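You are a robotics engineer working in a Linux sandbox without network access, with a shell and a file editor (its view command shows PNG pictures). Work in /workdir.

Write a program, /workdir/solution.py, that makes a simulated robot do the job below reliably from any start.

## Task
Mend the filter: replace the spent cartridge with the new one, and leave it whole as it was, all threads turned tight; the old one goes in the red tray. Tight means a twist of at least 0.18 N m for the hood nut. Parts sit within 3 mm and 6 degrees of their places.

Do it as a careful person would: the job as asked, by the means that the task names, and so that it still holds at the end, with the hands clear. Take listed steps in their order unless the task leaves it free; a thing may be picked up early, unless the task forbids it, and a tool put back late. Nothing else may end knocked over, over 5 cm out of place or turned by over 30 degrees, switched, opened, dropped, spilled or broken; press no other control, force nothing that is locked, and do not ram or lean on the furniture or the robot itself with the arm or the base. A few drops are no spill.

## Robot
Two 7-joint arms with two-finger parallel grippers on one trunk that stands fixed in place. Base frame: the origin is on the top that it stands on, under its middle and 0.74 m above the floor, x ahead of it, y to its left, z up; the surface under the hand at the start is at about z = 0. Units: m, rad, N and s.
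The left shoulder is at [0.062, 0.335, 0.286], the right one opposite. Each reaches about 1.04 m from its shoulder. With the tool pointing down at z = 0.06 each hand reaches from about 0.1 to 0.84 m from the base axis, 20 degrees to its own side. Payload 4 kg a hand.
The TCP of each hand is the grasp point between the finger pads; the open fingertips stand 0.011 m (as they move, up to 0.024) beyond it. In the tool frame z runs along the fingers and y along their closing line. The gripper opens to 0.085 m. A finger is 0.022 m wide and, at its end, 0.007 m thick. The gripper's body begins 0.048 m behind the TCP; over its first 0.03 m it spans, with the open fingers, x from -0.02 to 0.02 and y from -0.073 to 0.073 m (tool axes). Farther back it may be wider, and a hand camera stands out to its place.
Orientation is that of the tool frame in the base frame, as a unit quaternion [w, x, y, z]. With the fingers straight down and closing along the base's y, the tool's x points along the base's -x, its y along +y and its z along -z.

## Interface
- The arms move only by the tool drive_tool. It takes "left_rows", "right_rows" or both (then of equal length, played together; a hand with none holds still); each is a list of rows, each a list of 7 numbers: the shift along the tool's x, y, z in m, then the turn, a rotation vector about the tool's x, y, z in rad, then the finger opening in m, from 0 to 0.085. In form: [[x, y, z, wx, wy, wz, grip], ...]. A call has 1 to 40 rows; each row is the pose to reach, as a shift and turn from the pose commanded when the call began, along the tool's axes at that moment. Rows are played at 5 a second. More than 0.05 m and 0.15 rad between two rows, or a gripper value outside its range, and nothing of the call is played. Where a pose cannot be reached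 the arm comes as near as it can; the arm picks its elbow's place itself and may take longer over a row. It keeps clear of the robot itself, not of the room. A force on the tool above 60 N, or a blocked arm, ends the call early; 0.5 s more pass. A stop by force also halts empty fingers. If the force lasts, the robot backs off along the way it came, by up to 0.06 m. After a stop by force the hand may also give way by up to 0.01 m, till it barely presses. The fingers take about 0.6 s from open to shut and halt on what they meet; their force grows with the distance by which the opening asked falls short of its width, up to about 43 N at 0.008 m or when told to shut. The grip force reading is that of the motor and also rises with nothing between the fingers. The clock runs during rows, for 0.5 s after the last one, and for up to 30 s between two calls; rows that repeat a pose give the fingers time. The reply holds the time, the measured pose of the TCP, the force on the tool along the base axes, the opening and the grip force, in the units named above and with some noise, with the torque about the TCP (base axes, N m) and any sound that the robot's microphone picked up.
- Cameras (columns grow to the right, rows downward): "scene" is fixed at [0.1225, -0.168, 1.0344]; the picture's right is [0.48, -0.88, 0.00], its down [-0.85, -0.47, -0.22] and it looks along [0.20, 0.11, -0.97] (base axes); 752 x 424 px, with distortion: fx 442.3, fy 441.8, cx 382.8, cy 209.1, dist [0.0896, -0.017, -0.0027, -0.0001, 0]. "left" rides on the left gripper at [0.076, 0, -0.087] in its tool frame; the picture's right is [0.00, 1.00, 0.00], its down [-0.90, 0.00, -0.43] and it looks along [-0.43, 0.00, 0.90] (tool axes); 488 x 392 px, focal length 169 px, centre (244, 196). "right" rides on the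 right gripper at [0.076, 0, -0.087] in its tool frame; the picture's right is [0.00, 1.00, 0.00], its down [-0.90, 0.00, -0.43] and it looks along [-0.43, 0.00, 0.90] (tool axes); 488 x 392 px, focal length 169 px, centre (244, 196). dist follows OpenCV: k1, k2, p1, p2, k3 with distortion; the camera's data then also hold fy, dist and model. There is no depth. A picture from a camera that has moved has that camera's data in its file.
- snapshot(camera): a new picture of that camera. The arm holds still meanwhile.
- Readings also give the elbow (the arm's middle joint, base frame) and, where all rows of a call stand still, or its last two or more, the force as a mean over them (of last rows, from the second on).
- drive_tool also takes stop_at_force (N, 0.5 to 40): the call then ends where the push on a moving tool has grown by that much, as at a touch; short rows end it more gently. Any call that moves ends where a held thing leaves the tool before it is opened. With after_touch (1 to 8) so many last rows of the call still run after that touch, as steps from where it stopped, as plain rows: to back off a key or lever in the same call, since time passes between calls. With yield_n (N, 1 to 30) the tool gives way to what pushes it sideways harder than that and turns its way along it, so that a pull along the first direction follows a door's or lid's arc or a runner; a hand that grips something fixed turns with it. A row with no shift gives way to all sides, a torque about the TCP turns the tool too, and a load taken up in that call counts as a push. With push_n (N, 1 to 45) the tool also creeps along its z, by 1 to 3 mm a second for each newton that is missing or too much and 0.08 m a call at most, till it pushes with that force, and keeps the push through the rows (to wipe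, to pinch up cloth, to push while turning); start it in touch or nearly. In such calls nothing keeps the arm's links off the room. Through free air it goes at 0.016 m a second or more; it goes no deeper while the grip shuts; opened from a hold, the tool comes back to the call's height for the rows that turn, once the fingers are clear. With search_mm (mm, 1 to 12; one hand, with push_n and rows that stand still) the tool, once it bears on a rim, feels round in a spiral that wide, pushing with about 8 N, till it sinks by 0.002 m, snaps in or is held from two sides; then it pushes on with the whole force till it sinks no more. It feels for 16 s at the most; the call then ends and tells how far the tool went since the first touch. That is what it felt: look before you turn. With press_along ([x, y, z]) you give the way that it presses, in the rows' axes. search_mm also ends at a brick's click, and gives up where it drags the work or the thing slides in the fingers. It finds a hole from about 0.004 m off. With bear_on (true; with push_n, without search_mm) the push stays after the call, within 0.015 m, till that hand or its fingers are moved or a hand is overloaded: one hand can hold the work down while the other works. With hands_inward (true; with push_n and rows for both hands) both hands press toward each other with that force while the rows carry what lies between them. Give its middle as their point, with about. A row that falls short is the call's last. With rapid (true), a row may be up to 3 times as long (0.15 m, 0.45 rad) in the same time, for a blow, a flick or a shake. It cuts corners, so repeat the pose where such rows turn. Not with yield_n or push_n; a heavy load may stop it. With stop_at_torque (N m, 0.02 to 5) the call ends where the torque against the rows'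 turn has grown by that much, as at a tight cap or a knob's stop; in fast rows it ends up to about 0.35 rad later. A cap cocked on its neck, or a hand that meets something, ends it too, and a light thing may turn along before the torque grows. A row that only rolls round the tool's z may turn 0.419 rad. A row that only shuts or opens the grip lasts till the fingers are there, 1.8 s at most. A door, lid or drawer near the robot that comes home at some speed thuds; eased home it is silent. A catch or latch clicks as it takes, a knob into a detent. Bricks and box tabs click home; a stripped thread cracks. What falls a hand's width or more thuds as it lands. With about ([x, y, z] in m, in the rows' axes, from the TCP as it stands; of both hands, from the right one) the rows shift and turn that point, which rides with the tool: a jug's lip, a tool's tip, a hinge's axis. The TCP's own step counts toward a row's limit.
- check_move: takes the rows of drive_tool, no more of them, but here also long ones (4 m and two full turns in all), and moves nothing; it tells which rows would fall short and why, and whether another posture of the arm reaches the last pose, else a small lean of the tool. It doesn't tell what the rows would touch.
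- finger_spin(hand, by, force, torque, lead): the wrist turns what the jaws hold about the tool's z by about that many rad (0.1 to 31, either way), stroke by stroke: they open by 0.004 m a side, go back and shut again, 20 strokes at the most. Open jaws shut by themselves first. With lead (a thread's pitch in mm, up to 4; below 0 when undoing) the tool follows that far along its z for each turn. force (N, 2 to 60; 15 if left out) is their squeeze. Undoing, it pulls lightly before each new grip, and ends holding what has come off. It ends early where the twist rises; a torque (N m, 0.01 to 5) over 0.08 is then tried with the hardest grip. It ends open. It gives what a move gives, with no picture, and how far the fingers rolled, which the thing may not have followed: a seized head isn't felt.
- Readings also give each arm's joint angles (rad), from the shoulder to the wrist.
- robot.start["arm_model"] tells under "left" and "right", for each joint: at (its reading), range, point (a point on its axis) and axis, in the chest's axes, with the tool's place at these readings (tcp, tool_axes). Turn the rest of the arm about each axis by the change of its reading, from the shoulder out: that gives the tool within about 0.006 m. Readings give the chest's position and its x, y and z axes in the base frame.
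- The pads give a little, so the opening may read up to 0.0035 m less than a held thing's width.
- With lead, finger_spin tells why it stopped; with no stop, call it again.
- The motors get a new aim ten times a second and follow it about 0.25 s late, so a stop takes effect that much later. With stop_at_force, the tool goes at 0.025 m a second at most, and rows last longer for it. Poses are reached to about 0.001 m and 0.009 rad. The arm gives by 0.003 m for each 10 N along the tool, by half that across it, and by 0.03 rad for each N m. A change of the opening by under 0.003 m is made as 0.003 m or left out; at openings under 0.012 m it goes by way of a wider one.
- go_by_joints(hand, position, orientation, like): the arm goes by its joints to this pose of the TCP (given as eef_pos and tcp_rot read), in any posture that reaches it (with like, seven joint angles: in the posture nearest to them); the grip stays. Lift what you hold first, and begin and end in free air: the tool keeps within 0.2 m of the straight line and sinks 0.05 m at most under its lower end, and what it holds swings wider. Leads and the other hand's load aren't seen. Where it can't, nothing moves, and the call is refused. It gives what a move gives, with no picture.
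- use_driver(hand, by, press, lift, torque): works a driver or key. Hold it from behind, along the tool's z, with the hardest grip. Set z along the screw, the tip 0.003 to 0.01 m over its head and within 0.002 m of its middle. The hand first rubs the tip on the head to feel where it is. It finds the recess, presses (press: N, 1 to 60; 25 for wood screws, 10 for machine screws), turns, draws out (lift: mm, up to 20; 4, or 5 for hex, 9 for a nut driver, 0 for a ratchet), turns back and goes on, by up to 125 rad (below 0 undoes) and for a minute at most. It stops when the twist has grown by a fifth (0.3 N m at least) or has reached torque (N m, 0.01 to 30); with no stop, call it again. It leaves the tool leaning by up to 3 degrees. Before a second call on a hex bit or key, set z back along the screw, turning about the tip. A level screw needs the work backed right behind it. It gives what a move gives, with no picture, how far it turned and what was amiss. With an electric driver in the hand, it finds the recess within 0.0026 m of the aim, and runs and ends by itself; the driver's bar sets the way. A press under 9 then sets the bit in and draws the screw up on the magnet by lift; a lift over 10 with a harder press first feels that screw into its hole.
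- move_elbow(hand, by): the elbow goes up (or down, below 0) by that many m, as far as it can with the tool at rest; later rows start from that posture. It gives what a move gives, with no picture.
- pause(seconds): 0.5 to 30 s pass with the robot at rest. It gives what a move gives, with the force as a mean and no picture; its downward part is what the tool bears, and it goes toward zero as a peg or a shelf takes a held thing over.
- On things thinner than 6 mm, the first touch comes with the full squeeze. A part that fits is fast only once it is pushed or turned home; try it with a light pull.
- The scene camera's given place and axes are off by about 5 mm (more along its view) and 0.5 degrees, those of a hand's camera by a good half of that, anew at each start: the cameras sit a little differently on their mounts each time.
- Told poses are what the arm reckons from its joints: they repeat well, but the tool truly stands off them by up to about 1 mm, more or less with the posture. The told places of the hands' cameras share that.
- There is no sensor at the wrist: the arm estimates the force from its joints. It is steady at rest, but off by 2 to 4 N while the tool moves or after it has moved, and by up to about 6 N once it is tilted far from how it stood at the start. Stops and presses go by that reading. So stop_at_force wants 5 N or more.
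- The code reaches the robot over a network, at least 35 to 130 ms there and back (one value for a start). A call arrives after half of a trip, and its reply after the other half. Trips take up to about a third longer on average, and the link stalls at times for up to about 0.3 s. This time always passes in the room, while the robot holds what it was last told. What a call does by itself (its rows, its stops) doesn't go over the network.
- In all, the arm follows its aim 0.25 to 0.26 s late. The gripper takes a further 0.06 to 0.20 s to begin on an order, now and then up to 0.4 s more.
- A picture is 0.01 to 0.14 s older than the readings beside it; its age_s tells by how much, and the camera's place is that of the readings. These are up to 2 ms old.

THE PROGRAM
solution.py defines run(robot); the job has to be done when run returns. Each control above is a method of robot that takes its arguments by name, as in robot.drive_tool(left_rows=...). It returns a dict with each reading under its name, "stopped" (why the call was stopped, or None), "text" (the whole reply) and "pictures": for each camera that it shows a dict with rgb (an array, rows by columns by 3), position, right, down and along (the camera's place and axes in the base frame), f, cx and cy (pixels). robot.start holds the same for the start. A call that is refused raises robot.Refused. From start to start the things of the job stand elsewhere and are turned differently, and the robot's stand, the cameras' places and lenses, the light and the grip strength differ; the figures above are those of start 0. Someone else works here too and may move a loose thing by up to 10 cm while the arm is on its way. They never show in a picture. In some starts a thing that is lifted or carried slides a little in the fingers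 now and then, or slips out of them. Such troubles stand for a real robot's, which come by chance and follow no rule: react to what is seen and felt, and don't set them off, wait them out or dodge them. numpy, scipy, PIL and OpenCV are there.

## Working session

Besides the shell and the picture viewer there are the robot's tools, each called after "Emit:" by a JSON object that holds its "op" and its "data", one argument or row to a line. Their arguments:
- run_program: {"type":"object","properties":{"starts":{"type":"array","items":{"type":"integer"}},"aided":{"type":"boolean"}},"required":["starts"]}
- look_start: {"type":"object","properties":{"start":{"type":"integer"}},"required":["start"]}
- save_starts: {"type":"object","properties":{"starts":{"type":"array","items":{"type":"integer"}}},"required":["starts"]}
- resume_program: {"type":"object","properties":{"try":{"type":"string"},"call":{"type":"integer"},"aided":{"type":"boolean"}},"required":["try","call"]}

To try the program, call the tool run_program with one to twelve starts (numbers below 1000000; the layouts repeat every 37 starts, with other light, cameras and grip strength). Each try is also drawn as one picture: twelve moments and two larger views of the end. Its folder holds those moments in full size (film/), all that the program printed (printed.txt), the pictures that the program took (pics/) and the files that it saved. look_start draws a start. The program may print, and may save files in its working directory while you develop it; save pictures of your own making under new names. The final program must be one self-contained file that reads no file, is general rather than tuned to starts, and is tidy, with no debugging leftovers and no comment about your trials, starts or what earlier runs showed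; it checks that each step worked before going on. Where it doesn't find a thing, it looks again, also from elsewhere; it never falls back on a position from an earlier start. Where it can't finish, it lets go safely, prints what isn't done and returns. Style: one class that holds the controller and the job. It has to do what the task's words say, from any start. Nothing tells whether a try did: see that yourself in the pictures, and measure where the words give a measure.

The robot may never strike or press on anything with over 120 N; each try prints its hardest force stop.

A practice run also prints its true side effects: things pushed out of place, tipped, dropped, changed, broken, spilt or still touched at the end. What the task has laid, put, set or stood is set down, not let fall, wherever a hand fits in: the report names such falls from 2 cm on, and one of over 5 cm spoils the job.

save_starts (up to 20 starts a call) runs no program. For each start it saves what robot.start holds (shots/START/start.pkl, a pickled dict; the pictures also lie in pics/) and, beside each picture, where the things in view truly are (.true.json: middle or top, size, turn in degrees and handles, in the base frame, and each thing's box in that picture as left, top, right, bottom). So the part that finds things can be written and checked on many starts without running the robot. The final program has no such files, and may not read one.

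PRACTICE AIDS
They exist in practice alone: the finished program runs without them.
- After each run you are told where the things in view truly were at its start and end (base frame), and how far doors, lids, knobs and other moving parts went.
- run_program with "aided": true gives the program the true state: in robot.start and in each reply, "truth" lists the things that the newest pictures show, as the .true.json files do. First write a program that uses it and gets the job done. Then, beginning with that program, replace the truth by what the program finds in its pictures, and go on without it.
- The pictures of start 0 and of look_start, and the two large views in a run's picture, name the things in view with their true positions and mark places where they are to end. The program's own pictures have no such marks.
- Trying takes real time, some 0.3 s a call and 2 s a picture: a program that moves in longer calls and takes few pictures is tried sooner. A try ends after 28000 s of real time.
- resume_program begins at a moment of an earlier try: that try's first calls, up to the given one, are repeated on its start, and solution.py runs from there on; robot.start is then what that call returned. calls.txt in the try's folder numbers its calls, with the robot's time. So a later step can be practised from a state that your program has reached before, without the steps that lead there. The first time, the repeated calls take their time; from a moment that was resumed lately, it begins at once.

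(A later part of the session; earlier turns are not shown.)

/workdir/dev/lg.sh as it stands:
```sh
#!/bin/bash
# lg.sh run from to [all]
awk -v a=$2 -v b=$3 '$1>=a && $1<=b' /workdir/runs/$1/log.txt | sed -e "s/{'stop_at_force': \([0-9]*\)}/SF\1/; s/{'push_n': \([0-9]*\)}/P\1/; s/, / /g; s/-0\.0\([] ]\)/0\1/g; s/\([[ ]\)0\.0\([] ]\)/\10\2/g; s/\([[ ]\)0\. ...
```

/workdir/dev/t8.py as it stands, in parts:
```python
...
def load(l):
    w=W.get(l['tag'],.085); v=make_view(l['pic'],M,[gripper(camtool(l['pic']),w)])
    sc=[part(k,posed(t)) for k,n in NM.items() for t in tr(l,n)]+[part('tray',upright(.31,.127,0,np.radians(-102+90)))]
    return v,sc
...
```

View /workdir/dev/a.png

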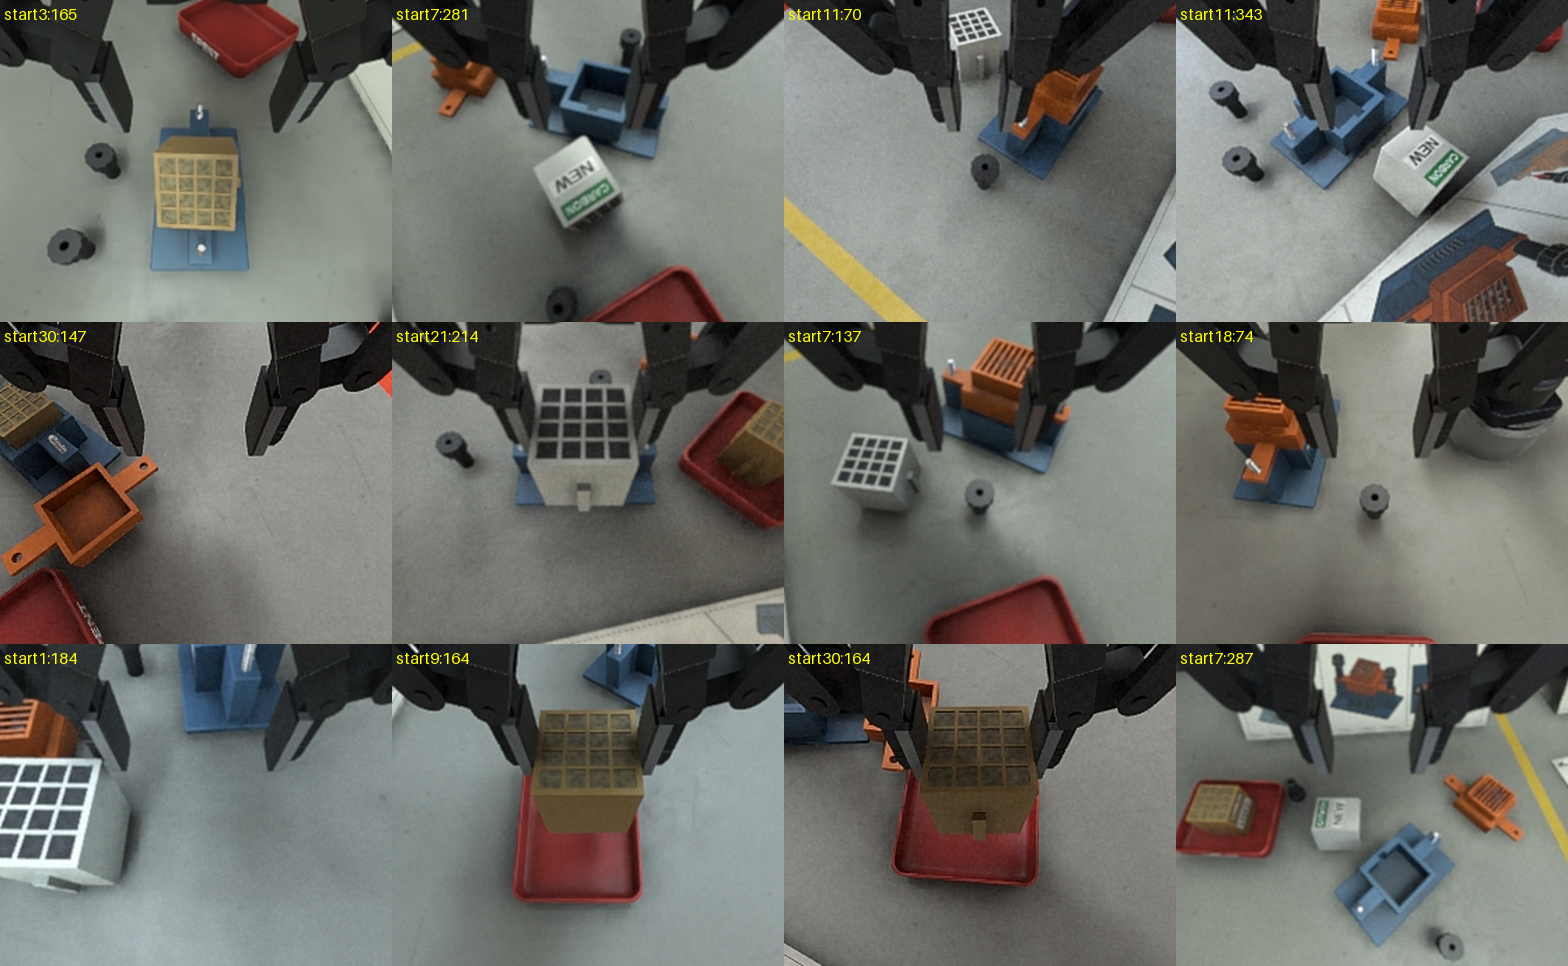

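```bash
cd /workdir; W=250 dev/lg.sh 019_start9 159 167 all; echo; W=250 dev/lg.sh 019_start30 163 167 all; echo;  W=330 dev/lg.sh 019_start12 164 169 all; echo; W=150 dev/lg.sh 019_start7 137 137; W=150 dev/lg.sh 019_start18 74 74;  W=150 dev/lg.sh 019_start1 180 184 all
```

```text
159 340.6 . l 2 [.0005 -.0002 .0001 .0002 -.0012 .0007 .072] -> [.5555 .5336 .07] w .0722 g 0 F [.2 0 -.1] T .06 j7 .251 @536/30
160 342.4 . l 1 [0 0 0 0 0 0 .042] -> [.5555 .5336 .0701] w .0499 g 34.9 F [.4 -.1 .2] T .07 j7 .25 @538/30
161 342.4 gauge tub [555.4 534.2 33.0] -162.2 tilt0.0 f0.69 ERR [.4 .2 0] yaw -162.0 tilt 0 @539/30
162 344.8 . l 8 [.0001 0 -.0735 0 0 0 .042] -> [.5555 .5341 .1434] w .0499 g 35.3 F [-.4 -1.2 -1.7] T -.01 j7 .225 @542/30
163 347.2 . l 9 [.1998 -.0811 .0005 -.0201 .1434 -.6658 .042] -> [.7215 .672 .1428] w .0499 g 35.8 F [-1.2 .3 -.7] T .16 j7 -.405 @546/30
164 347.2 gauge | held spent [725.0 675.3 109.7] 55.9 tilt8.9 f0.54 ERR [-3.0 2.3 4.7] yaw -124.0 tilt 8 @547/30
164 347.2 spot 0 True [.92] tray [749.2 673.6 4.0] 59.4 tilt0.0 f0.25 ERR [4.2 .6 0] yaw -125.0 tilt None @548/30
165 348.6 . l 2 [.0021 .0132 .0014 -.0005 -.0162 -.0622 .042] -> [.7336 .6658 .1427] w .0499 g 35.4 F [-.9 -.1 -.2] T .16 j7 -.525 @549/30
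166 352.2 . l 15 [-.0073 -.0053 .0689 -.0004 -.0002 -.0006 .042] SF10 -> [.7339 .6656 .074] w .0499 g 35.0 F [.9 -.3 1.6] T .16 j7 -.483 @554/30
167 353.9 . l 9 [-.0015 -.0014 .0151 -.0009 -.0005 -.0007 .042] SF7 -> [.7336 .6655 .0739] w .0499 g 35.2 F [1.6 -.5 2.0] T .09 j7 -.485 STOP 5: the force on the tool changed by as much as was asked; the commanded pose now lies on the row's line as f
167 353.9 bear False spent cartridge [ .1 -1. 8.6] @556/30
167 353.9 TROUBLE the spent cartridge didn't come to stand where it should ['discard' 'set_down'] @556/30

163 334.7 . l 14 [.0058 .0147 .0024 -.0014 .0443 1.4261 .042] -> [.7857 .5751 .147] w .05 g 38.1 F [-.2 .5 -1.1] T .04 j7 .773 @523/28
164 334.7 gauge | held spent [791.0 577.7 113.9] 71.6 tilt12.6 f0.86 ERR [-4.0 1.7 -1.1] yaw -108.0 tilt 13 @524/28
164 334.7 spot 0 True [.88] tray [807.6 576.0 4.0] 63.8 tilt0.0 f0.23 ERR [7.6 -3.0 0] yaw -114.0 tilt None @524/29
165 336.1 . l 3 [.0064 .002 .0011 -.029 -.03 .1222 .042] -> [.7917 .5711 .1469] w .05 g 38.1 F [.3 .1 -1.5] T .16 j7 .798 @526/29
166 339.9 . l 16 [-.0096 .0089 .0723 .0001 .0005 -.0002 .042] SF10 -> [.7911 .5711 .0729] w .05 g 38.4 F [.7 1.2 1.3] T .14 j7 .874 @531/29
167 341.9 . l 9 [-.0019 .0017 .0146 -.0006 .0001 -.0002 .042] SF7 -> [.7912 .5709 .0701] w .05 g 38.0 F [.5 -.6 2.4] T .13 j7 .874 STOP 7: the force on the tool changed by as much as was asked; the commanded pose now lies on the row's line as far alo
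167 341.9 bear False spent cartridge [ . -.3 4.6] @533/29
167 341.9 TROUBLE the spent cartridge didn't come to stand where it should ['discard' 'set_down'] @533/29

164 368.2 . l 9 [-.0013 .0008 -.1139 .004 -.0057 0 .0779] -> [-.1157 -.1408 .1401] w .078 g .1 F [.6 .5 -.1] T -.26 j7 -.281 @538/31
165 368.2 spot 0 True [.96] hood [-115.4 -142.0 20.0] 70.2 tilt0.0 f0.93 ERR [.6 0 0] yaw -110.0 tilt 0 @540/32
165 368.2 STEP put the spent cartridge in the tray @540/32
166 371.8 . l 13 [-.0033 -.0003 -.2202 -.0019 -.0063 .0006 .0779] -> [-.1158 -.141 .3605] w .078 g 0 F [-.1 .5 .2] T -.13 j7 -.185 @543/32
167 373.0 . l 21 [-.7589 -.1521 .0164 -.0283 .0078 -2.6316 .0779] -> [-.0736 -.0727 .3604] w .078 g .2 F [-1.9 -.8 -.8] T -.17 j7 -.379 @546/32
168 373.9 . l 19 [-.6187 -.3142 .0132 -.0245 .0072 -2.3585 .0779] -> [-.074 -.0729 .3604] w .078 g 0 F [-2.0 -.8 -.7] T -.17 j7 -.379 @548/32
169 374.7 . l 19 [-.6194 -.3136 .0145 -.0269 .0063 -2.36 .0779] -> [-.074 -.0729 .3604] w .078 g .1 F [-2.0 -.8 -.7] T -.17 j7 -.379 @550/32

137 303.2 spot 0 False [.71] nut [595.9 400.2 20.5] -40.8 tilt0.0 f0.16 ERR [-1.1 -.8 -.5] yaw 83.0 tilt 0 @516/29
137 303.2 TROUBLE the nut isn't seen where it was put ['put_aside' 'park'] @516/29
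74 171.9 spot 0 False [.69] nut [153.4 77.0 20.5] -49.4 tilt0.0 f0.22 ERR [-.6 -1.0 -.5] yaw 83.0 tilt 0 @287/22
74 171.9 TROUBLE the nut isn't seen where it was put ['put_aside' 'park'] @287/22
180 369.2 spot 0 True [.74] new c [244.2 -183.7 28.0] 3.1 tilt0.0 f0.88 ERR [.2 4.3 0] yaw -177.0 tilt 0 @566/30
181 373.7 . l 18 [-.0452 .0003 -.0003 .0006 -.0016 2.3558 .072] -> [.2439 -.1855 .1396] w .0721 g 0 F [-.4 -.4 -.3] T .16 j7 .464 @570/30
182 373.7 spot 0 True [.74] new c [244.3 -187.6 28.0] -176.7 tilt0.0 f1.00 ERR [.3 .4 0] yaw -177.0 tilt 0 @572/31
183 378.0 . l 17 [0 0 .0791 0 .0008 -.0025 .072] SF10 -> [.2437 -.1855 .0608] w .0721 g .1 F [-.5 -1.8 -.4] T -.01 j7 .482 @576/31
184 378.0 gauge new c [244.0 -189.0 28.0] -175.7 tilt0.0 f0.03 ERR [69.0 37.0 0] yaw -178.0 tilt 0 @577/31
184 378.0 TROUBLE the new cartridge isn't seen where it should be ['put_on' 'pick' 'grasp' 'reach_for' 'gauge' 'gauge'] @577/31
```

```bash
cd /workdir; sed -n '/    def choose_arm/,/    def room/p' dev/job.py; python - <<'E'
import pickle,numpy as np
np.set_printoptions(suppress=True,precision=3,linewidth=200)
s=pickle.load(open('shots/0/start.pkl','rb'))
for h in('left','right'):
    m=s['arm_model'][h]
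    for k in m: print(h,k,np.array(m[k]).tolist())
E
```

```text
    def choose_arm(self, *things):
        """Sets an arm that reaches these parts to work, and gets the other one out of its way."""
        places = np.array([t.pose[:3, 3] for t in things if t.pose is not None] or [self.arms[0].tool[:3, 3]])

        def margin(arm):
            reach = np.linalg.norm((places - arm.shoulder)[:, :2], axis=1)
            return min(reach.min() - NEAR, FAR - 0.02 - reach.max(), self.before_leaflet(arm.shoulder * (1, 1, 0)) / 4)

        if self.arm is None or margin(self.arm) < -0.02:
            self.arm = max(self.arms, key=lambda arm: min(margin(arm), 0.03))
        self.stow(besides(self.arms, [self.arm])[0], np.vstack([places, *[t.pose[:3, 3] for t in self.scene()[:-1]]]))
        if self.arm.mount is None:
            self.calibrate()

    def stow(self, idle, places):
        worker = self.arm
        swept = np.vstack([worker.shoulder + t * (places - worker.shoulder) for t in (0.5, 0.75, 1)])[:, :2]

        def distance(place):
            return min(np.linalg.norm(swept - place[:2], axis=1).min(), 0.34)

        options = [idle.shoulder * (1, 1, 0) + spin((0, 0, a)) @ (0.29, 0, 0.36) for a in np.arange(-1.5, 1.55, 0.1)]
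        options = [p for p in options if self.leaflet.pose is not None and self.before_leaflet(p * (1, 1, 0)) > -0.07]
        best = max(options, key=lambda p: distance(p) - 0.05 * np.linalg.norm(p - idle.tool[:3, 3]), default=None)
        if best is not None and distance(idle.tool[:3, 3]) < min(distance(best) - 0.03, 0.28):
            self.arm = idle
            try:
                self.travel(self.over(frame(best), swing=np.clip(self.swing(), -SWING, SWING)), height=best[2])
            finally:
                self.arm = worker

    def before_leaflet(self, point):
        """How far a point lies in front of the leaflet, which leans toward the wall."""
        return 1.0 if self.leaflet.pose is None else apply(np.linalg.inv(self.leaflet.pose), point)[2]

    def room(self, point):
left at [0.40369, 0.6819, -0.38432, 0.84509, 0.24051, 1.64846, 2.45358]
left range [[-3.05433, 3.05433], [-2.19911, 2.19911], [-3.05433, 3.05433], [0.03491, 2.53073], [-3.05433, 3.05433], [-2.04204, 2.04204], [-3.05433, 3.05433]]
left point [[0.06, 0.33, -0.1283], [0.0621, 0.3349, 0.0], [0.1865, 0.2887, 0.1634], [0.3044, 0.232, 0.3282], [0.4608, 0.0952, 0.3461], [0.5422, 0.0279, 0.3544], [0.5423, 0.0278, 0.1869]]
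left axis [[0.0, 0.0, -1.0], [0.3928, 0.9196, 0.0], [0.5796, -0.2475, 0.7764], [0.6319, 0.7382, -0.2363], [0.7696, -0.6337, 0.0783], [0.6356, 0.7721, 0.0012], [0.0013, 0.0004, -1.0]]
left slides [False, False, False, False, False, False, False]
left tcp [0.5425, 0.0279, 0.0449]
left tool_axes [[-1.0, 0.0007, -0.0013], [0.0007, 1.0, 0.0004], [0.0013, 0.0004, -1.0]]
right at [0.49742, 0.31817, 1.0568, 1.46346, -0.27594, 1.52036, -2.58867]
right range [[-3.05433, 3.05433], [-2.19911, 2.19911], [-3.05433, 3.05433], [0.03491, 2.53073], [-3.05433, 3.05433], [-2.04204, 2.04204], [-3.05433, 3.05433]]
right point [[0.06, -0.33, -0.1283], [0.0626, -0.3347, 0.0], [0.1235, -0.3089, 0.1999], [0.1844, -0.2723, 0.3979], [0.3649, -0.3761, 0.3855], [0.4551, -0.4313, 0.3801], [0.455, -0.4312, 0.2127]]
right axis [[0.0, 0.0, 1.0], [-0.4771, 0.8789, 0.0], [-0.275, -0.1493, -0.9498], [0.4922, 0.8267, -0.2724], [-0.8506, 0.5233, 0.0512], [0.524, 0.8517, -0.0003], [0.0008, -0.0002, 1.0]]
right slides [False, False, False, False, False, False, False]
right tcp [0.4549, -0.4311, 0.0706]
right tool_axes [[-1.0, -0.0014, 0.0008], [-0.0014, 1.0, 0.0002], [-0.0008, 0.0002, -1.0]]
```

```bash
cd /workdir && wc -l dev/vis.py dev/job.py dev/devtail.py && cat dev/vis.py
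```

```text
  460 dev/vis.py
  729 dev/job.py
   67 dev/devtail.py
 1256 total
"""Replaces the spent cartridge of the fume filter and screws the hood back on."""
from types import SimpleNamespace as Record

import cv2
import numpy as np
from scipy.spatial.transform import Rotation

MM = 1e-3
TURN = 2 * np.pi


# ---------------------------------------------------------------- poses (4 x 4 matrices)

def spin(vector):
    return Rotation.from_rotvec(vector).as_matrix()


def frame(position=(0, 0, 0), axes=None):
    pose = np.eye(4)
    pose[:3, 3] = position
    if axes is not None:
        pose[:3, :3] = axes
    return pose


def upright(x=0.0, y=0.0, z=0.0, yaw=0.0):
    return frame((x, y, z), spin((0, 0, yaw)))


def turned(pose, yaw):
    """The pose turned about the vertical through its own origin."""
    return frame(pose[:3, 3], spin((0, 0, yaw)) @ pose[:3, :3])


def blend(poses, weights=None):
    poses = np.array(poses)
    return frame(np.average(poses[:, :3, 3], 0, weights), Rotation.from_matrix(poses[:, :3, :3]).mean(weights).as_matrix())


def apply(pose, points):
    return np.asarray(points) @ pose[:3, :3].T + pose[:3, 3]


def heading(pose):
    return np.arctan2(pose[1, 0], pose[0, 0])


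def wrap(angle, period=TURN):
    return (angle + period / 2) % period - period / 2


def gap(a, b):
    """The level distance between two poses."""
    return np.linalg.norm(a[:2, 3] - b[:2, 3])


def ramp(x, zero, one):
    return np.clip((x - zero) / (one - zero), 0, 1)


# ---------------------------------------------------------------- shapes of the parts (mm)

TABLE, HAND, VAGUE, BLUE, ORANGE, RED, TAN, GREEN, DARK, GREY, PALE, BLACK, LETTERS = range(13)
# Each colour as log red/green, log blue/green and log brightness, against the table's grey.
TINT = np.array([(0, 0, 0), (0, 0, -1), (0, 0, 0), (-0.22, 0.23, -0.5), (0.57, -0.5, -0.5), (0.87, 0, -0.5),
                 (0.15, -0.28, -0.2), (-0.18, -0.16, -0.5), (0, 0.04, -0.9), (0, 0.04, -0.9), (0, 0, 0.1),
                 (0, 0.04, -1.7)])
# Hue and its tolerance in degrees, and the least saturation.
HUES = {BLUE: (134, 25, 0.18), ORANGE: (-41, 17, 0.42), RED: (0, 8, 0.45), TAN: (-62, 13, 0.2), GREEN: (-138, 25, 0.15)}


def box(colour, x0, x1, y0, y1, z0, z1):
    (x0, x1), (y0, y1) = sorted((x0, x1)), sorted((y0, y1))
    return colour, np.array([[x0, y0], [x1, y0], [x1, y1], [x0, y1]], float), z0, z1


def drum(colour, radius, z0, z1, x=0.0, sides=20):
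    angles = np.arange(sides) * TURN / sides
    return colour, np.c_[x + radius * np.cos(angles), radius * np.sin(angles)], z0, z1


def shape(solids, spacing=2.5):
    """Turns coloured prisms into bounding planes, for casting rays, and into points along their edges."""
    planes, first, corners, points, tangents = [], [], [], [], []
    for _, polygon, z0, z1 in solids:
        first.append(len(planes))
        planes += [(0, 0, 1, z1), (0, 0, -1, -z0)]
        for a, b in zip(polygon, np.roll(polygon, -1, 0)):
            normal = np.array([b[1] - a[1], a[0] - b[0]]) / np.linalg.norm(b - a)
            planes.append((*normal, 0, normal @ a))
            corners += [(*a, z0), (*a, z1)]
            for p, q in np.array([((*a, z0), (*b, z0)), ((*a, z1), (*b, z1)), ((*a, z0), (*a, z1))]):
                length = np.linalg.norm(q - p)
                count = int(length / spacing + 0.5)
                points += [p + (k + 0.5) / count * (q - p) for k in range(count)]
                tangents += [(q - p) / length] * count
    planes = np.array(planes, float)
    return Record(normals=planes[:, :3], offsets=planes[:, 3] * MM, first=np.array(first),
                  owner=np.searchsorted(first, np.arange(len(planes)), "right") - 1,
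                  colours=np.array([solid[0] for solid in solids]), corners=np.array(corners) * MM,
                  points=np.array(points).reshape(-1, 3) * MM, tangents=np.array(tangents).reshape(-1, 3))


def both(solids):
    return solids(1) + solids(-1)


CELLS = [box(DARK, x - 4.65, x + 4.65, y - 4.65, y + 4.65, 56, 56.05)
         for x in np.arange(-1.5, 2) * 11.25 for y in np.arange(-1.5, 2) * 11.25]
KEY = box(VAGUE, -3, 3, 25, 29, 0, 34)
SHAPES = {
    "tub": shape([box(BLUE, -70.4, 70.4, -40.4, 40.8, 0, 8.3), box(BLUE, -31, 31, -30.6, -26, 8.3, 46),
                  box(BLUE, -31, 31, 31, 34.8, 8.3, 46)]
                 + both(lambda k: [box(BLUE, 26 * k, 31 * k, -26, 31, 8.3, 46), box(BLUE, 5 * k, 26 * k, 26, 31, 8.3, 46),
                                   box(BLUE, 31 * k, 66.6 * k, -8.5, 8.5, 8.3, 46), drum(VAGUE, 3.4, 46, 66, 58 * k, 8)])),
    "hood": shape([box(ORANGE, -30.8, 30.8, -30.8, 30.8, 0, 21.8), box(ORANGE, -23.9, 23.9, -23.8, 23.8, 21.8, 40),
                   box(VAGUE, -21.5, 21.5, -21.5, 21.5, 40, 40.05)]
                  + both(lambda k: [box(ORANGE, 30.8 * k, 66.9 * k, -8.9, 8.9, 0, 6), drum(VAGUE, 4, 6, 6.05, 58 * k, 8)])),
    "nut": shape([drum(GREY, 12.55, 28.9, 41), drum(GREY, 7.75, 0, 28.9), drum(BLACK, 3.4, 41, 41.05, sides=12)]),
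    "new cartridge": shape([box(PALE, -25.1, 25.1, -25.1, 25.1, 0, 56), box(GREEN, -21, 21, -25.15, -25.1, 40.2, 53.8),
                            KEY] + CELLS),
    "spent cartridge": shape([box(TAN, -25.1, 25.1, -25.1, 25.1, 0, 56), KEY]),
    "tray": shape([box(RED, -60, 60, -50, 50, 0, 4)]
                  + both(lambda k: [box(RED, 61 * k, 65 * k, -46, 46, 0, 25), box(RED, -56, 56, 51 * k, 55 * k, 0, 25)])),
    "leaflet": shape([box(PALE, -210, 210, 0, 297, -3, 0), box(BLUE, -190, -85, 148, 195, 0, 0.1),
                      box(BLUE, -52, 52, 25, 62, 0, 0.1), box(ORANGE, -25, 30, 62, 98, 0, 0.1),
                      box(BLUE, 73, 195, 25, 93, 0, 0.1), box(ORANGE, 107, 161, 32, 86, 0, 0.2),
                      box(ORANGE, 115, 160, 185, 212, 0, 0.1)], spacing=12),
}
GRID = shape([box(PALE, -25.1, 25.1, -25.1, 25.1, 55.9, 56)] + CELLS)
LEANING = frame(axes=spin((np.radians(60), 0, 0)))
# How each part is searched for: its telling colours, points of the first of them, the size of that patch and the step,
# the turn that repeats the part, and the least likeness and share of its outline that count as a find.
LOOKS = {
    "tub": Record(colours=(BLUE,), anchors=[(0, 0, 20)], size=50, step=8, period=np.pi, sure=(0.6, 0.35)),
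    "hood": Record(colours=(ORANGE,), anchors=[(0, 0, 25)], size=30, step=6, period=np.pi, sure=(0.6, 0.35)),
    "nut": Record(colours=(GREY,), anchors=[(0, 0, 30)], size=12, step=4, period=TURN, sure=(0.6, 0.6)),
    "new cartridge": Record(colours=(DARK,), anchors=[(0, 0, 56)], size=16, step=2, period=np.pi / 2, sure=(0.48, 0.4)),
    "spent cartridge": Record(colours=(TAN,), anchors=[(0, 0, 40)], size=25, step=6, period=np.pi / 2, sure=(0.6, 0.35)),
    "tray": Record(colours=(RED,), anchors=[(0, 0, 12)], size=45, step=8, period=np.pi, sure=(0.8, 0)),
    "leaflet": Record(colours=(ORANGE, PALE), anchors=[(134, 59, 0), (3, 80, 0)], size=22, step=8, period=TURN, sure=(0.42, 0.3)),
}
# The label that tells a keyed part's front: its colour, the least share of that, and where it is.
LABELS = {"tub": Record(colour=LETTERS, least=0.15, x=(-22, 22), y=-30.6, z=(24, 41)),
          "new cartridge": Record(colour=GREEN, least=0.15, x=(-20, 20), y=-25.1, z=(41, 53))}


def part(kind, pose=None, **more):
    return Record(kind=kind, shape=SHAPES[kind], pose=pose, **more)


def besides(things, group):
    return [thing for thing in things if all(thing is not member for member in group)]


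def place(group, pose):
    """Moves a group of parts as one, so that the first of them is at a pose."""
    motion = pose @ np.linalg.inv(group[0].pose)
    for thing in group:
        thing.pose = motion @ thing.pose


def fingertip(width):
    """How far the fingertips stand beyond the TCP at an opening."""
    return 0.0243 - 0.0572 * (0.996 - np.sqrt(1 - (width / 0.1143 - 0.087) ** 2))


def gripper(tool, width):
    """The gripper and its camera, a little oversize."""
    w, tip = width / 2 / MM, fingertip(width) / MM
    solids = [box(HAND, -21, 21, -60, 60, -80, -54), box(HAND, 45, 100, -25, 25, -130, -66)] + both(lambda k: [
        box(HAND, -12, 12, k * w, k * (w + 14), tip - 40, tip + 1),
        box(HAND, -15, 15, k * (w + 3), k * (w + 33), -60, tip - 38),
        box(HAND, -20, 20, k * max(w - 3, 4), k * (w + 17), -60, tip - 42),
        box(HAND, -20, 20, k * w * 0.75, k * (w + 38), -70, tip - 56)])
    return Record(shape=shape(solids, spacing=1e3), pose=tool)


def clearance(thing, points):
    """About how far the nearest of some points is from a thing; below 0 where one is inside."""
    body = thing.shape
    beyond = apply(np.linalg.inv(thing.pose), points) @ body.normals.T - body.offsets
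    return np.maximum.reduceat(beyond, body.first, 1).min()


# ---------------------------------------------------------------- pictures

def make_view(picture, mount=np.eye(4), screens=()):
    """A picture without distortion, with its colours measured against the table; screens are what rides on the hand."""
    rgb = picture["rgb"]
    focal = np.array([picture["f"], picture.get("fy") or picture["f"]], float)
    centre = np.array([picture["cx"], picture["cy"]]) - 0.5
    if picture.get("dist") is not None:
        matrix = np.array([[focal[0], 0, centre[0]], [0, focal[1], centre[1]], [0, 0, 1]])
        rgb = cv2.undistort(rgb, matrix, np.array(picture["dist"], float))
    rgb = rgb.astype(np.float32)
    axes = Rotation.from_matrix(np.array([picture["right"], picture["down"], picture["along"]]).T).as_matrix()
    told = frame(picture["position"], axes)
    log = np.log(cv2.GaussianBlur(rgb, (0, 0), 0.6) + 8)
    tint = np.dstack([log[..., 0] - log[..., 1], log[..., 2] - log[..., 1], log.mean(2)])
    grey = (np.abs(tint[..., :2]) < 0.3).all(2) & (tint[..., 2] > 4.3) & (tint[..., 2] < 5.25)
    tint -= np.median(tint[grey] if grey.any() else tint.reshape(-1, 3), 0)
    return Record(rgb=rgb, tint=tint, focal=focal, centre=centre, told=told, pose=told @ mount, screens=list(screens))


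def project(view, points):
    seen = (points - view.pose[:3, 3]) @ view.pose[:3, :3]
    return seen[..., :2] / np.maximum(seen[..., 2:], 1e-3) * view.focal + view.centre


def rays(view, pixels):
    return np.c_[(pixels - view.centre) / view.focal, np.ones(len(pixels))] @ view.pose[:3, :3].T


def sample(image, pixels):
    pixels = np.ascontiguousarray(pixels, np.float32)
    if pixels.ndim == 2:
        return cv2.remap(image, pixels[None], None, cv2.INTER_LINEAR)[0]
    return cv2.remap(image, pixels, None, cv2.INTER_LINEAR)


def lattice(xs, ys):
    return np.stack(np.meshgrid(xs, ys), -1)


def cast(view, things, pixels):
    """Depth, colour and normal of the first surface behind each pixel, be it a thing's or the table's."""
    eye, ways = view.pose[:3, 3], rays(view, pixels)
    depth = np.minimum(eye[2] / np.maximum(-ways[:, 2], 1e-6), 10.0)
    colour, normal = np.full(len(ways), TABLE), np.tile([0.0, 0, 1], (len(ways), 1))
    for thing in things:
        body = thing.shape
        normals = body.normals @ thing.pose[:3, :3].T
        slope = ways @ normals.T
        slope[np.abs(slope) < 1e-9] = 1e-9
        reach = (body.offsets - normals @ (eye - thing.pose[:3, 3])) / slope
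        entry = np.where(slope < 0, reach, -1.0)
        near = np.maximum.reduceat(entry, body.first, 1)
        far = np.minimum.reduceat(np.where(slope > 0, reach, 1e9), body.first, 1)
        near[(near >= far) | (near < 0)] = 1e9
        hit = np.flatnonzero(near.min(1) < depth)
        solid = near[hit].argmin(1)
        face = np.where(body.owner == solid[:, None], entry[hit], -2).argmax(1)
        depth[hit], colour[hit], normal[hit] = near[hit, solid], body.colours[solid], normals[face]
    return Record(depth=depth, colour=colour, normal=normal, point=eye + ways * depth[:, None])


def likeness(view, colour):
    """How much each pixel looks like a colour, from 0 to 1."""
    red, blue, light = np.moveaxis(view.tint, 2, 0)
    saturation = np.hypot(red, blue)
    if colour == DARK:
        return ramp(saturation, 0.35, 0.2) * ramp(light, 0.5, -1.3)
    if colour == GREY:
        return ramp(saturation, 0.35, 0.2) * ramp(cv2.morphologyEx(light, cv2.MORPH_BLACKHAT, np.ones((45, 45))), 0.1, 0.45)
    if colour == LETTERS:
        return ramp(cv2.morphologyEx(light + (2 * blue - red) / 3, cv2.MORPH_TOPHAT, np.ones((5, 5))), 0.1, 0.3)
    if colour == PALE:
        return ramp(saturation, 0.2, 0.1) * ramp(light, -0.6, 0.4)
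    hue, tolerance, least = HUES[colour]
    off = np.abs(wrap(np.degrees(np.arctan2(blue, red)) - hue, 360))
    return ramp(off, 1.6 * tolerance, tolerance) * ramp(saturation, 0.55 * least, least)


def open_pixels(view, screens):
    """1 where none of the screens is in the picture, else 0."""
    height, width = view.rgb.shape[:2]
    pixels = lattice(np.arange(1.5, width, 4), np.arange(1.5, height, 4))
    free = cast(view, screens, pixels.reshape(-1, 2)).colour.reshape(pixels.shape[:2]) == TABLE
    free = cv2.resize(free.astype(np.float32), (width, height), interpolation=cv2.INTER_NEAREST)
    return free * (view.rgb.max(2) > 0)


# ---------------------------------------------------------------- finding a part by its colours

def best_shift(view, maps, group, shifts):
    """The level shift at which the group's colours agree best with the picture's, and that agreement."""
    bare = group[0].kind == "new cartridge" and group[0].pose[2, 2] > 0.9
    if bare:
        group = [Record(shape=GRID, pose=group[0].pose)]
    corners = project(view, np.vstack([apply(t.pose, t.shape.corners) for t in group]))
    low, high = corners.min(0), corners.max(0)
    margin = 0 if bare else 0.15 * (high - low).max()
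    pixels = lattice(*np.linspace(low - margin, high + margin, 26).T).reshape(-1, 2)
    hit = cast(view, group, pixels)
    used = (hit.colour != VAGUE) & ~(bare & (hit.colour == TABLE))
    if used.sum() < 20:
        return 0.0, shifts[0]
    seen = sample(maps.image, project(view, hit.point[used] + np.c_[shifts, np.zeros(len(shifts))][:, None]))
    weight = seen[..., 0]
    total = weight.sum(1, keepdims=True) + 1e-6
    scores = 0
    for k, colour in enumerate(maps.colours):
        wanted = (hit.colour[used] == colour) | ((colour == GREY) & (hit.colour[used] == BLACK))
        a, b = (x - (weight * x).sum(1, keepdims=True) / total for x in (wanted[None], seen[..., k + 1]))
        spread = ((weight * a * a).sum(1) + 1e-6) * ((weight * b * b).sum(1) + 0.004 * total[:, 0])
        scores = scores + (weight * a * b).sum(1) / np.sqrt(spread) * ramp(weight @ wanted / max(wanted.sum(), 1), 0.1, 0.6)
    return scores.max() / len(maps.colours), shifts[scores.argmax()]


def blobs(view, maps, looks, height, centre, radius, count):
    """The level places near a centre where a patch of the first colour stands out."""
    cell = max(0.0015, 0.5 * looks.step * MM)
    span = np.arange(-radius, radius, cell)
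    places = lattice(centre[0] + span, centre[1] + span)
    seen = sample(maps.image, project(view, np.dstack([places, np.full(places.shape[:2], height)])))
    plan = np.ascontiguousarray(seen[..., 1])
    if looks is LOOKS["new cartridge"]:
        plan = cv2.morphologyEx(-plan, cv2.MORPH_TOPHAT, np.ones((5, 5)))
    plan *= seen[..., 0]
    sigma = 0.7 * looks.size * MM / cell
    peak = cv2.GaussianBlur(plan, (0, 0), sigma) - cv2.GaussianBlur(plan, (0, 0), 2 * sigma)
    tops = np.argwhere((peak == cv2.dilate(peak, np.ones((int(2 * sigma) | 1,) * 2))) & (peak > 0.008))
    return [places[i, j] for i, j in sorted(tops, key=lambda ij: -peak[tuple(ij)])[:count]]


def search(view, group, screens, centre=None, radius=0.0):
    """The likeliest poses on the table for the first of a group of parts, each with its likeness.

    It is sought within the radius of the centre, or else right around where it is thought to be."""
    lead = group[0]
    looks = LOOKS[lead.kind]
    colours = list(dict.fromkeys(c for t in group if t is lead or t.kind == "tub" for c in LOOKS[t.kind].colours))
    layers = [open_pixels(view, screens)] + [cv2.GaussianBlur(likeness(view, c), (0, 0), 0.7) for c in colours]
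    maps = Record(colours=colours, image=np.dstack(layers).astype(np.float32))
    rides = [np.linalg.inv(lead.pose) @ t.pose for t in group]
    span = np.arange(-4, 5) if looks.step > 3 else np.arange(-8, 9)
    steps = lattice(span, span).reshape(-1, 2) * looks.step * MM
    round_one = lead.kind == "nut" and abs(lead.pose[2, 2]) > 0.9

    def placed(pose):
        return [Record(kind=t.kind, shape=t.shape, pose=pose @ ride) for t, ride in zip(group, rides)]

    def best(poses, shifts):
        results = [(*best_shift(view, maps, placed(pose), shifts), pose) for pose in poses]
        score, shift, pose = max(results, key=lambda r: r[0])
        return score, upright(*shift) @ pose

    def polish(pose, scale):
        return best([turned(pose, yaw * scale) for yaw in ((0,) if round_one else (-0.24, -0.12, 0, 0.12, 0.24))], steps * scale)

    starts = [polish(lead.pose, 1.0)[1]] if centre is None else []
    for anchor in np.array(looks.anchors) * MM if centre is not None else ():
        period = looks.period if abs(lead.pose[2, 2]) > 0.9 else TURN
        poses = [turned(lead.pose, yaw) for yaw in ((0,) if round_one else np.arange(-period / 2, period / 2, 0.16))]
        for blob in blobs(view, maps, looks, apply(lead.pose, anchor)[2], centre, radius, 6):
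            starts.append(best([upright(*(blob - apply(pose, anchor)[:2])) @ pose for pose in poses], steps)[1])
    found = sorted((polish(polish(pose, 0.5)[1], 0.2) for pose in starts), key=lambda r: -r[0])[:3]
    return found + ([best([lead.pose], np.zeros((1, 2)))] if centre is None else [])


def label_share(view, scene, kind, pose):
    """How much of a part's label shows where it would be at this pose."""
    label = LABELS[kind]
    x, z = lattice(np.linspace(*label.x, 20), np.linspace(*label.z, 5)).reshape(-1, 2).T
    points = apply(pose, np.c_[x, np.full(len(x), label.y), z] * MM)
    pixels = project(view, points)
    way = view.pose[:3, 3] - points.mean(0)
    if -way @ pose[:3, 1] < 0.15 * np.linalg.norm(way):
        return 0.0
    shows = np.linalg.norm(cast(view, scene + view.screens, pixels).point - points, axis=1) < 0.02
    return (sample(likeness(view, label.colour).astype(np.float32), pixels).ravel() * shows).mean()


def bare_table(view, places):
    """Which of these level places show as plain table."""
    light = cv2.GaussianBlur(view.tint[..., 2], (0, 0), 0.8)
    rough = cv2.morphologyEx(light, cv2.MORPH_GRADIENT, np.ones((3, 3)))
    plain = (np.hypot(view.tint[..., 0], view.tint[..., 1]) < 0.14) & (light > -0.6) & (light < 0.3) & (rough < 0.12)
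    points = np.dstack([places, np.zeros(places.shape[:2])])
    near = np.linalg.norm(points - view.pose[:3, 3], axis=2) < 0.003 * view.focal[0]
    return near & (sample(plain * open_pixels(view, view.screens), project(view, points)) > 0.9)


# ---------------------------------------------------------------- measuring a part by its edges

def outline(view, scene, thing):
    """The points on a part's edges that show in the picture, with their normals and the colours on both sides."""
    points = apply(thing.pose, thing.shape.points)
    pixels = project(view, points)
    along = project(view, points + thing.shape.tangents @ thing.pose[:3, :3].T * MM) - pixels
    length = np.linalg.norm(along, axis=1)
    depth = (points - view.pose[:3, 3]) @ view.pose[:3, 2]
    facing = length * depth / view.focal[0] / MM
    inside = (pixels > 4).all(1) & (pixels < np.array(view.rgb.shape[1::-1]) - 5).all(1)
    k = np.flatnonzero(inside & (depth > 0.02) & (facing > 0.3))
    across = along[k][:, ::-1] * (1, -1) / length[k, None]
    a, b = (cast(view, scene + view.screens, pixels[k] + side * across) for side in (-0.05, 0.05))
    ridge = ((a.normal * b.normal).sum(1) < 0.8) & (((b.normal - a.normal) * (b.point - a.point)).sum(1) > 0)
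    shows = (np.abs(np.minimum(a.depth, b.depth) - depth[k]) < 0.0006) \
        & ((a.colour != b.colour) | (np.abs(a.depth - b.depth) > 0.002) | ridge) \
        & ~np.isin(a.colour, (HAND, VAGUE)) & ~np.isin(b.colour, (HAND, VAGUE))
    k = k[shows]
    return Record(points=points[k], pixels=pixels[k], across=across[shows], change=TINT[b.colour[shows]] - TINT[a.colour[shows]],
                  weight=np.minimum(facing[k], 1))


def match(view, edge, reach):
    """How many pixels across from each outline point a fitting edge lies in the picture, and how clear it is."""
    offsets = np.arange(-reach - 2, reach + 2.01, 0.5)
    line = edge.pixels[:, None] + offsets[:, None] * edge.across[:, None]
    rgb = sum(sample(view.rgb, line + k * edge.across[:, None, ::-1] * (1, -1)) for k in (-1, 0, 1)) / 3
    slope = np.sqrt(((rgb[:, 2:] - rgb[:, :-2]) ** 2).mean(2))
    tint = sample(view.tint, line)
    change, wanted = tint[:, 8:] - tint[:, :-8], edge.change.copy()
    wanted[np.hypot(wanted[:, 0], wanted[:, 1]) > 0.1, 2] = 0
    fitting = ramp((change * wanted[:, None]).sum(2) / ((wanted ** 2).sum(1)[:, None] + 1e-6), 0.1, 0.35)
    crease = np.linalg.norm(wanted, axis=1) < 0.15
    fitting[crease] = 0.6 * ramp(np.hypot(change[crease, :, 0], change[crease, :, 1]), 0.35, 0.15)
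    here, before, after, offsets = slope[:, 3:-3], slope[:, 2:-4], slope[:, 4:-2], offsets[4:-4]
    clear = fitting * here ** 2 / (here ** 2 + 36) * ((here >= before) & (here > after))
    pick = np.arange(len(clear)), (clear * np.sqrt(here) * np.exp(-(offsets / reach) ** 2)).argmax(1)
    here, before, after = here[pick], before[pick], after[pick]
    return offsets[pick[1]] + 0.25 * np.clip((after - before) / np.maximum(2 * here - before - after, 1e-3), -1, 1), clear[pick]


def fit(views, scene, movers, reaches=(4, 3, 2, 2, 1.5)):
    """Moves groups of parts or cameras till the parts' outlines lie on the edges in the pictures.

    Each mover is a group and how far it is likely to be off, along and about its axes. Each moved part is left with
    `fitted`, the share of its outline that was found."""
    spread = np.concatenate([np.array(s, float) for _, s in movers]) + 1e-7
    total = np.zeros(len(spread))
    things = [t for t in scene if any(t is member for group, _ in movers for member in group)]
    for reach in reaches:
        slopes, offsets, weights = [np.zeros((0, len(spread)))], [np.zeros(0)], [np.zeros(0)]
        for thing in things:
            found = shown = 0.0
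            for view in views:
                edge = outline(view, scene, thing)
                if not len(edge.points):
                    continue
                offset, clear = match(view, edge, reach)
                seen = (edge.points - view.pose[:3, 3]) @ view.pose[:3, :3]
                across = edge.across * view.focal
                pull = np.c_[across, -(across * seen[:, :2]).sum(1) / seen[:, 2]] / seen[:, 2:] @ view.pose[:3, :3].T
                slope = np.zeros((len(pull), len(spread)))
                for i, (group, _) in enumerate(movers):
                    for member, anchor, sign in ((thing, group[0].pose, 1), (view, view.pose, -1)):
                        if any(member is other for other in group):
                            lever = np.cross(edge.points - anchor[:3, 3], pull)
                            slope[:, 6 * i:6 * i + 6] = sign * np.c_[pull @ anchor[:3, :3], lever @ anchor[:3, :3]]
                slopes.append(slope)
                offsets.append(offset)
                weights.append(clear * edge.weight)
                found += edge.weight @ ((clear > 0.2) & (np.abs(offset) < 1))
                shown += edge.weight.sum()
            thing.fitted = found / max(shown, 20)
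        slope, offset, weight = np.vstack(slopes), np.concatenate(offsets), np.concatenate(weights)
        step = np.zeros(len(spread))
        for soft in np.geomspace(reach, 0.3 * reach, 6):
            w = weight / (1 + ((offset - slope @ step) / soft) ** 2) ** 2
            step = np.linalg.solve(slope.T @ (slope * w[:, None]) + np.diag(spread ** -2.0),
                                   slope.T @ (w * offset) - total / spread ** 2)
        total += step
        for (group, _), change in zip(movers, step.reshape(-1, 6)):
            motion = frame(change[:3], spin(change[3:]))
            shared = group[0].pose @ motion @ np.linalg.inv(group[0].pose)
            for member in group:
                member.pose = shared @ member.pose if hasattr(member, "shape") else member.pose @ motion
```

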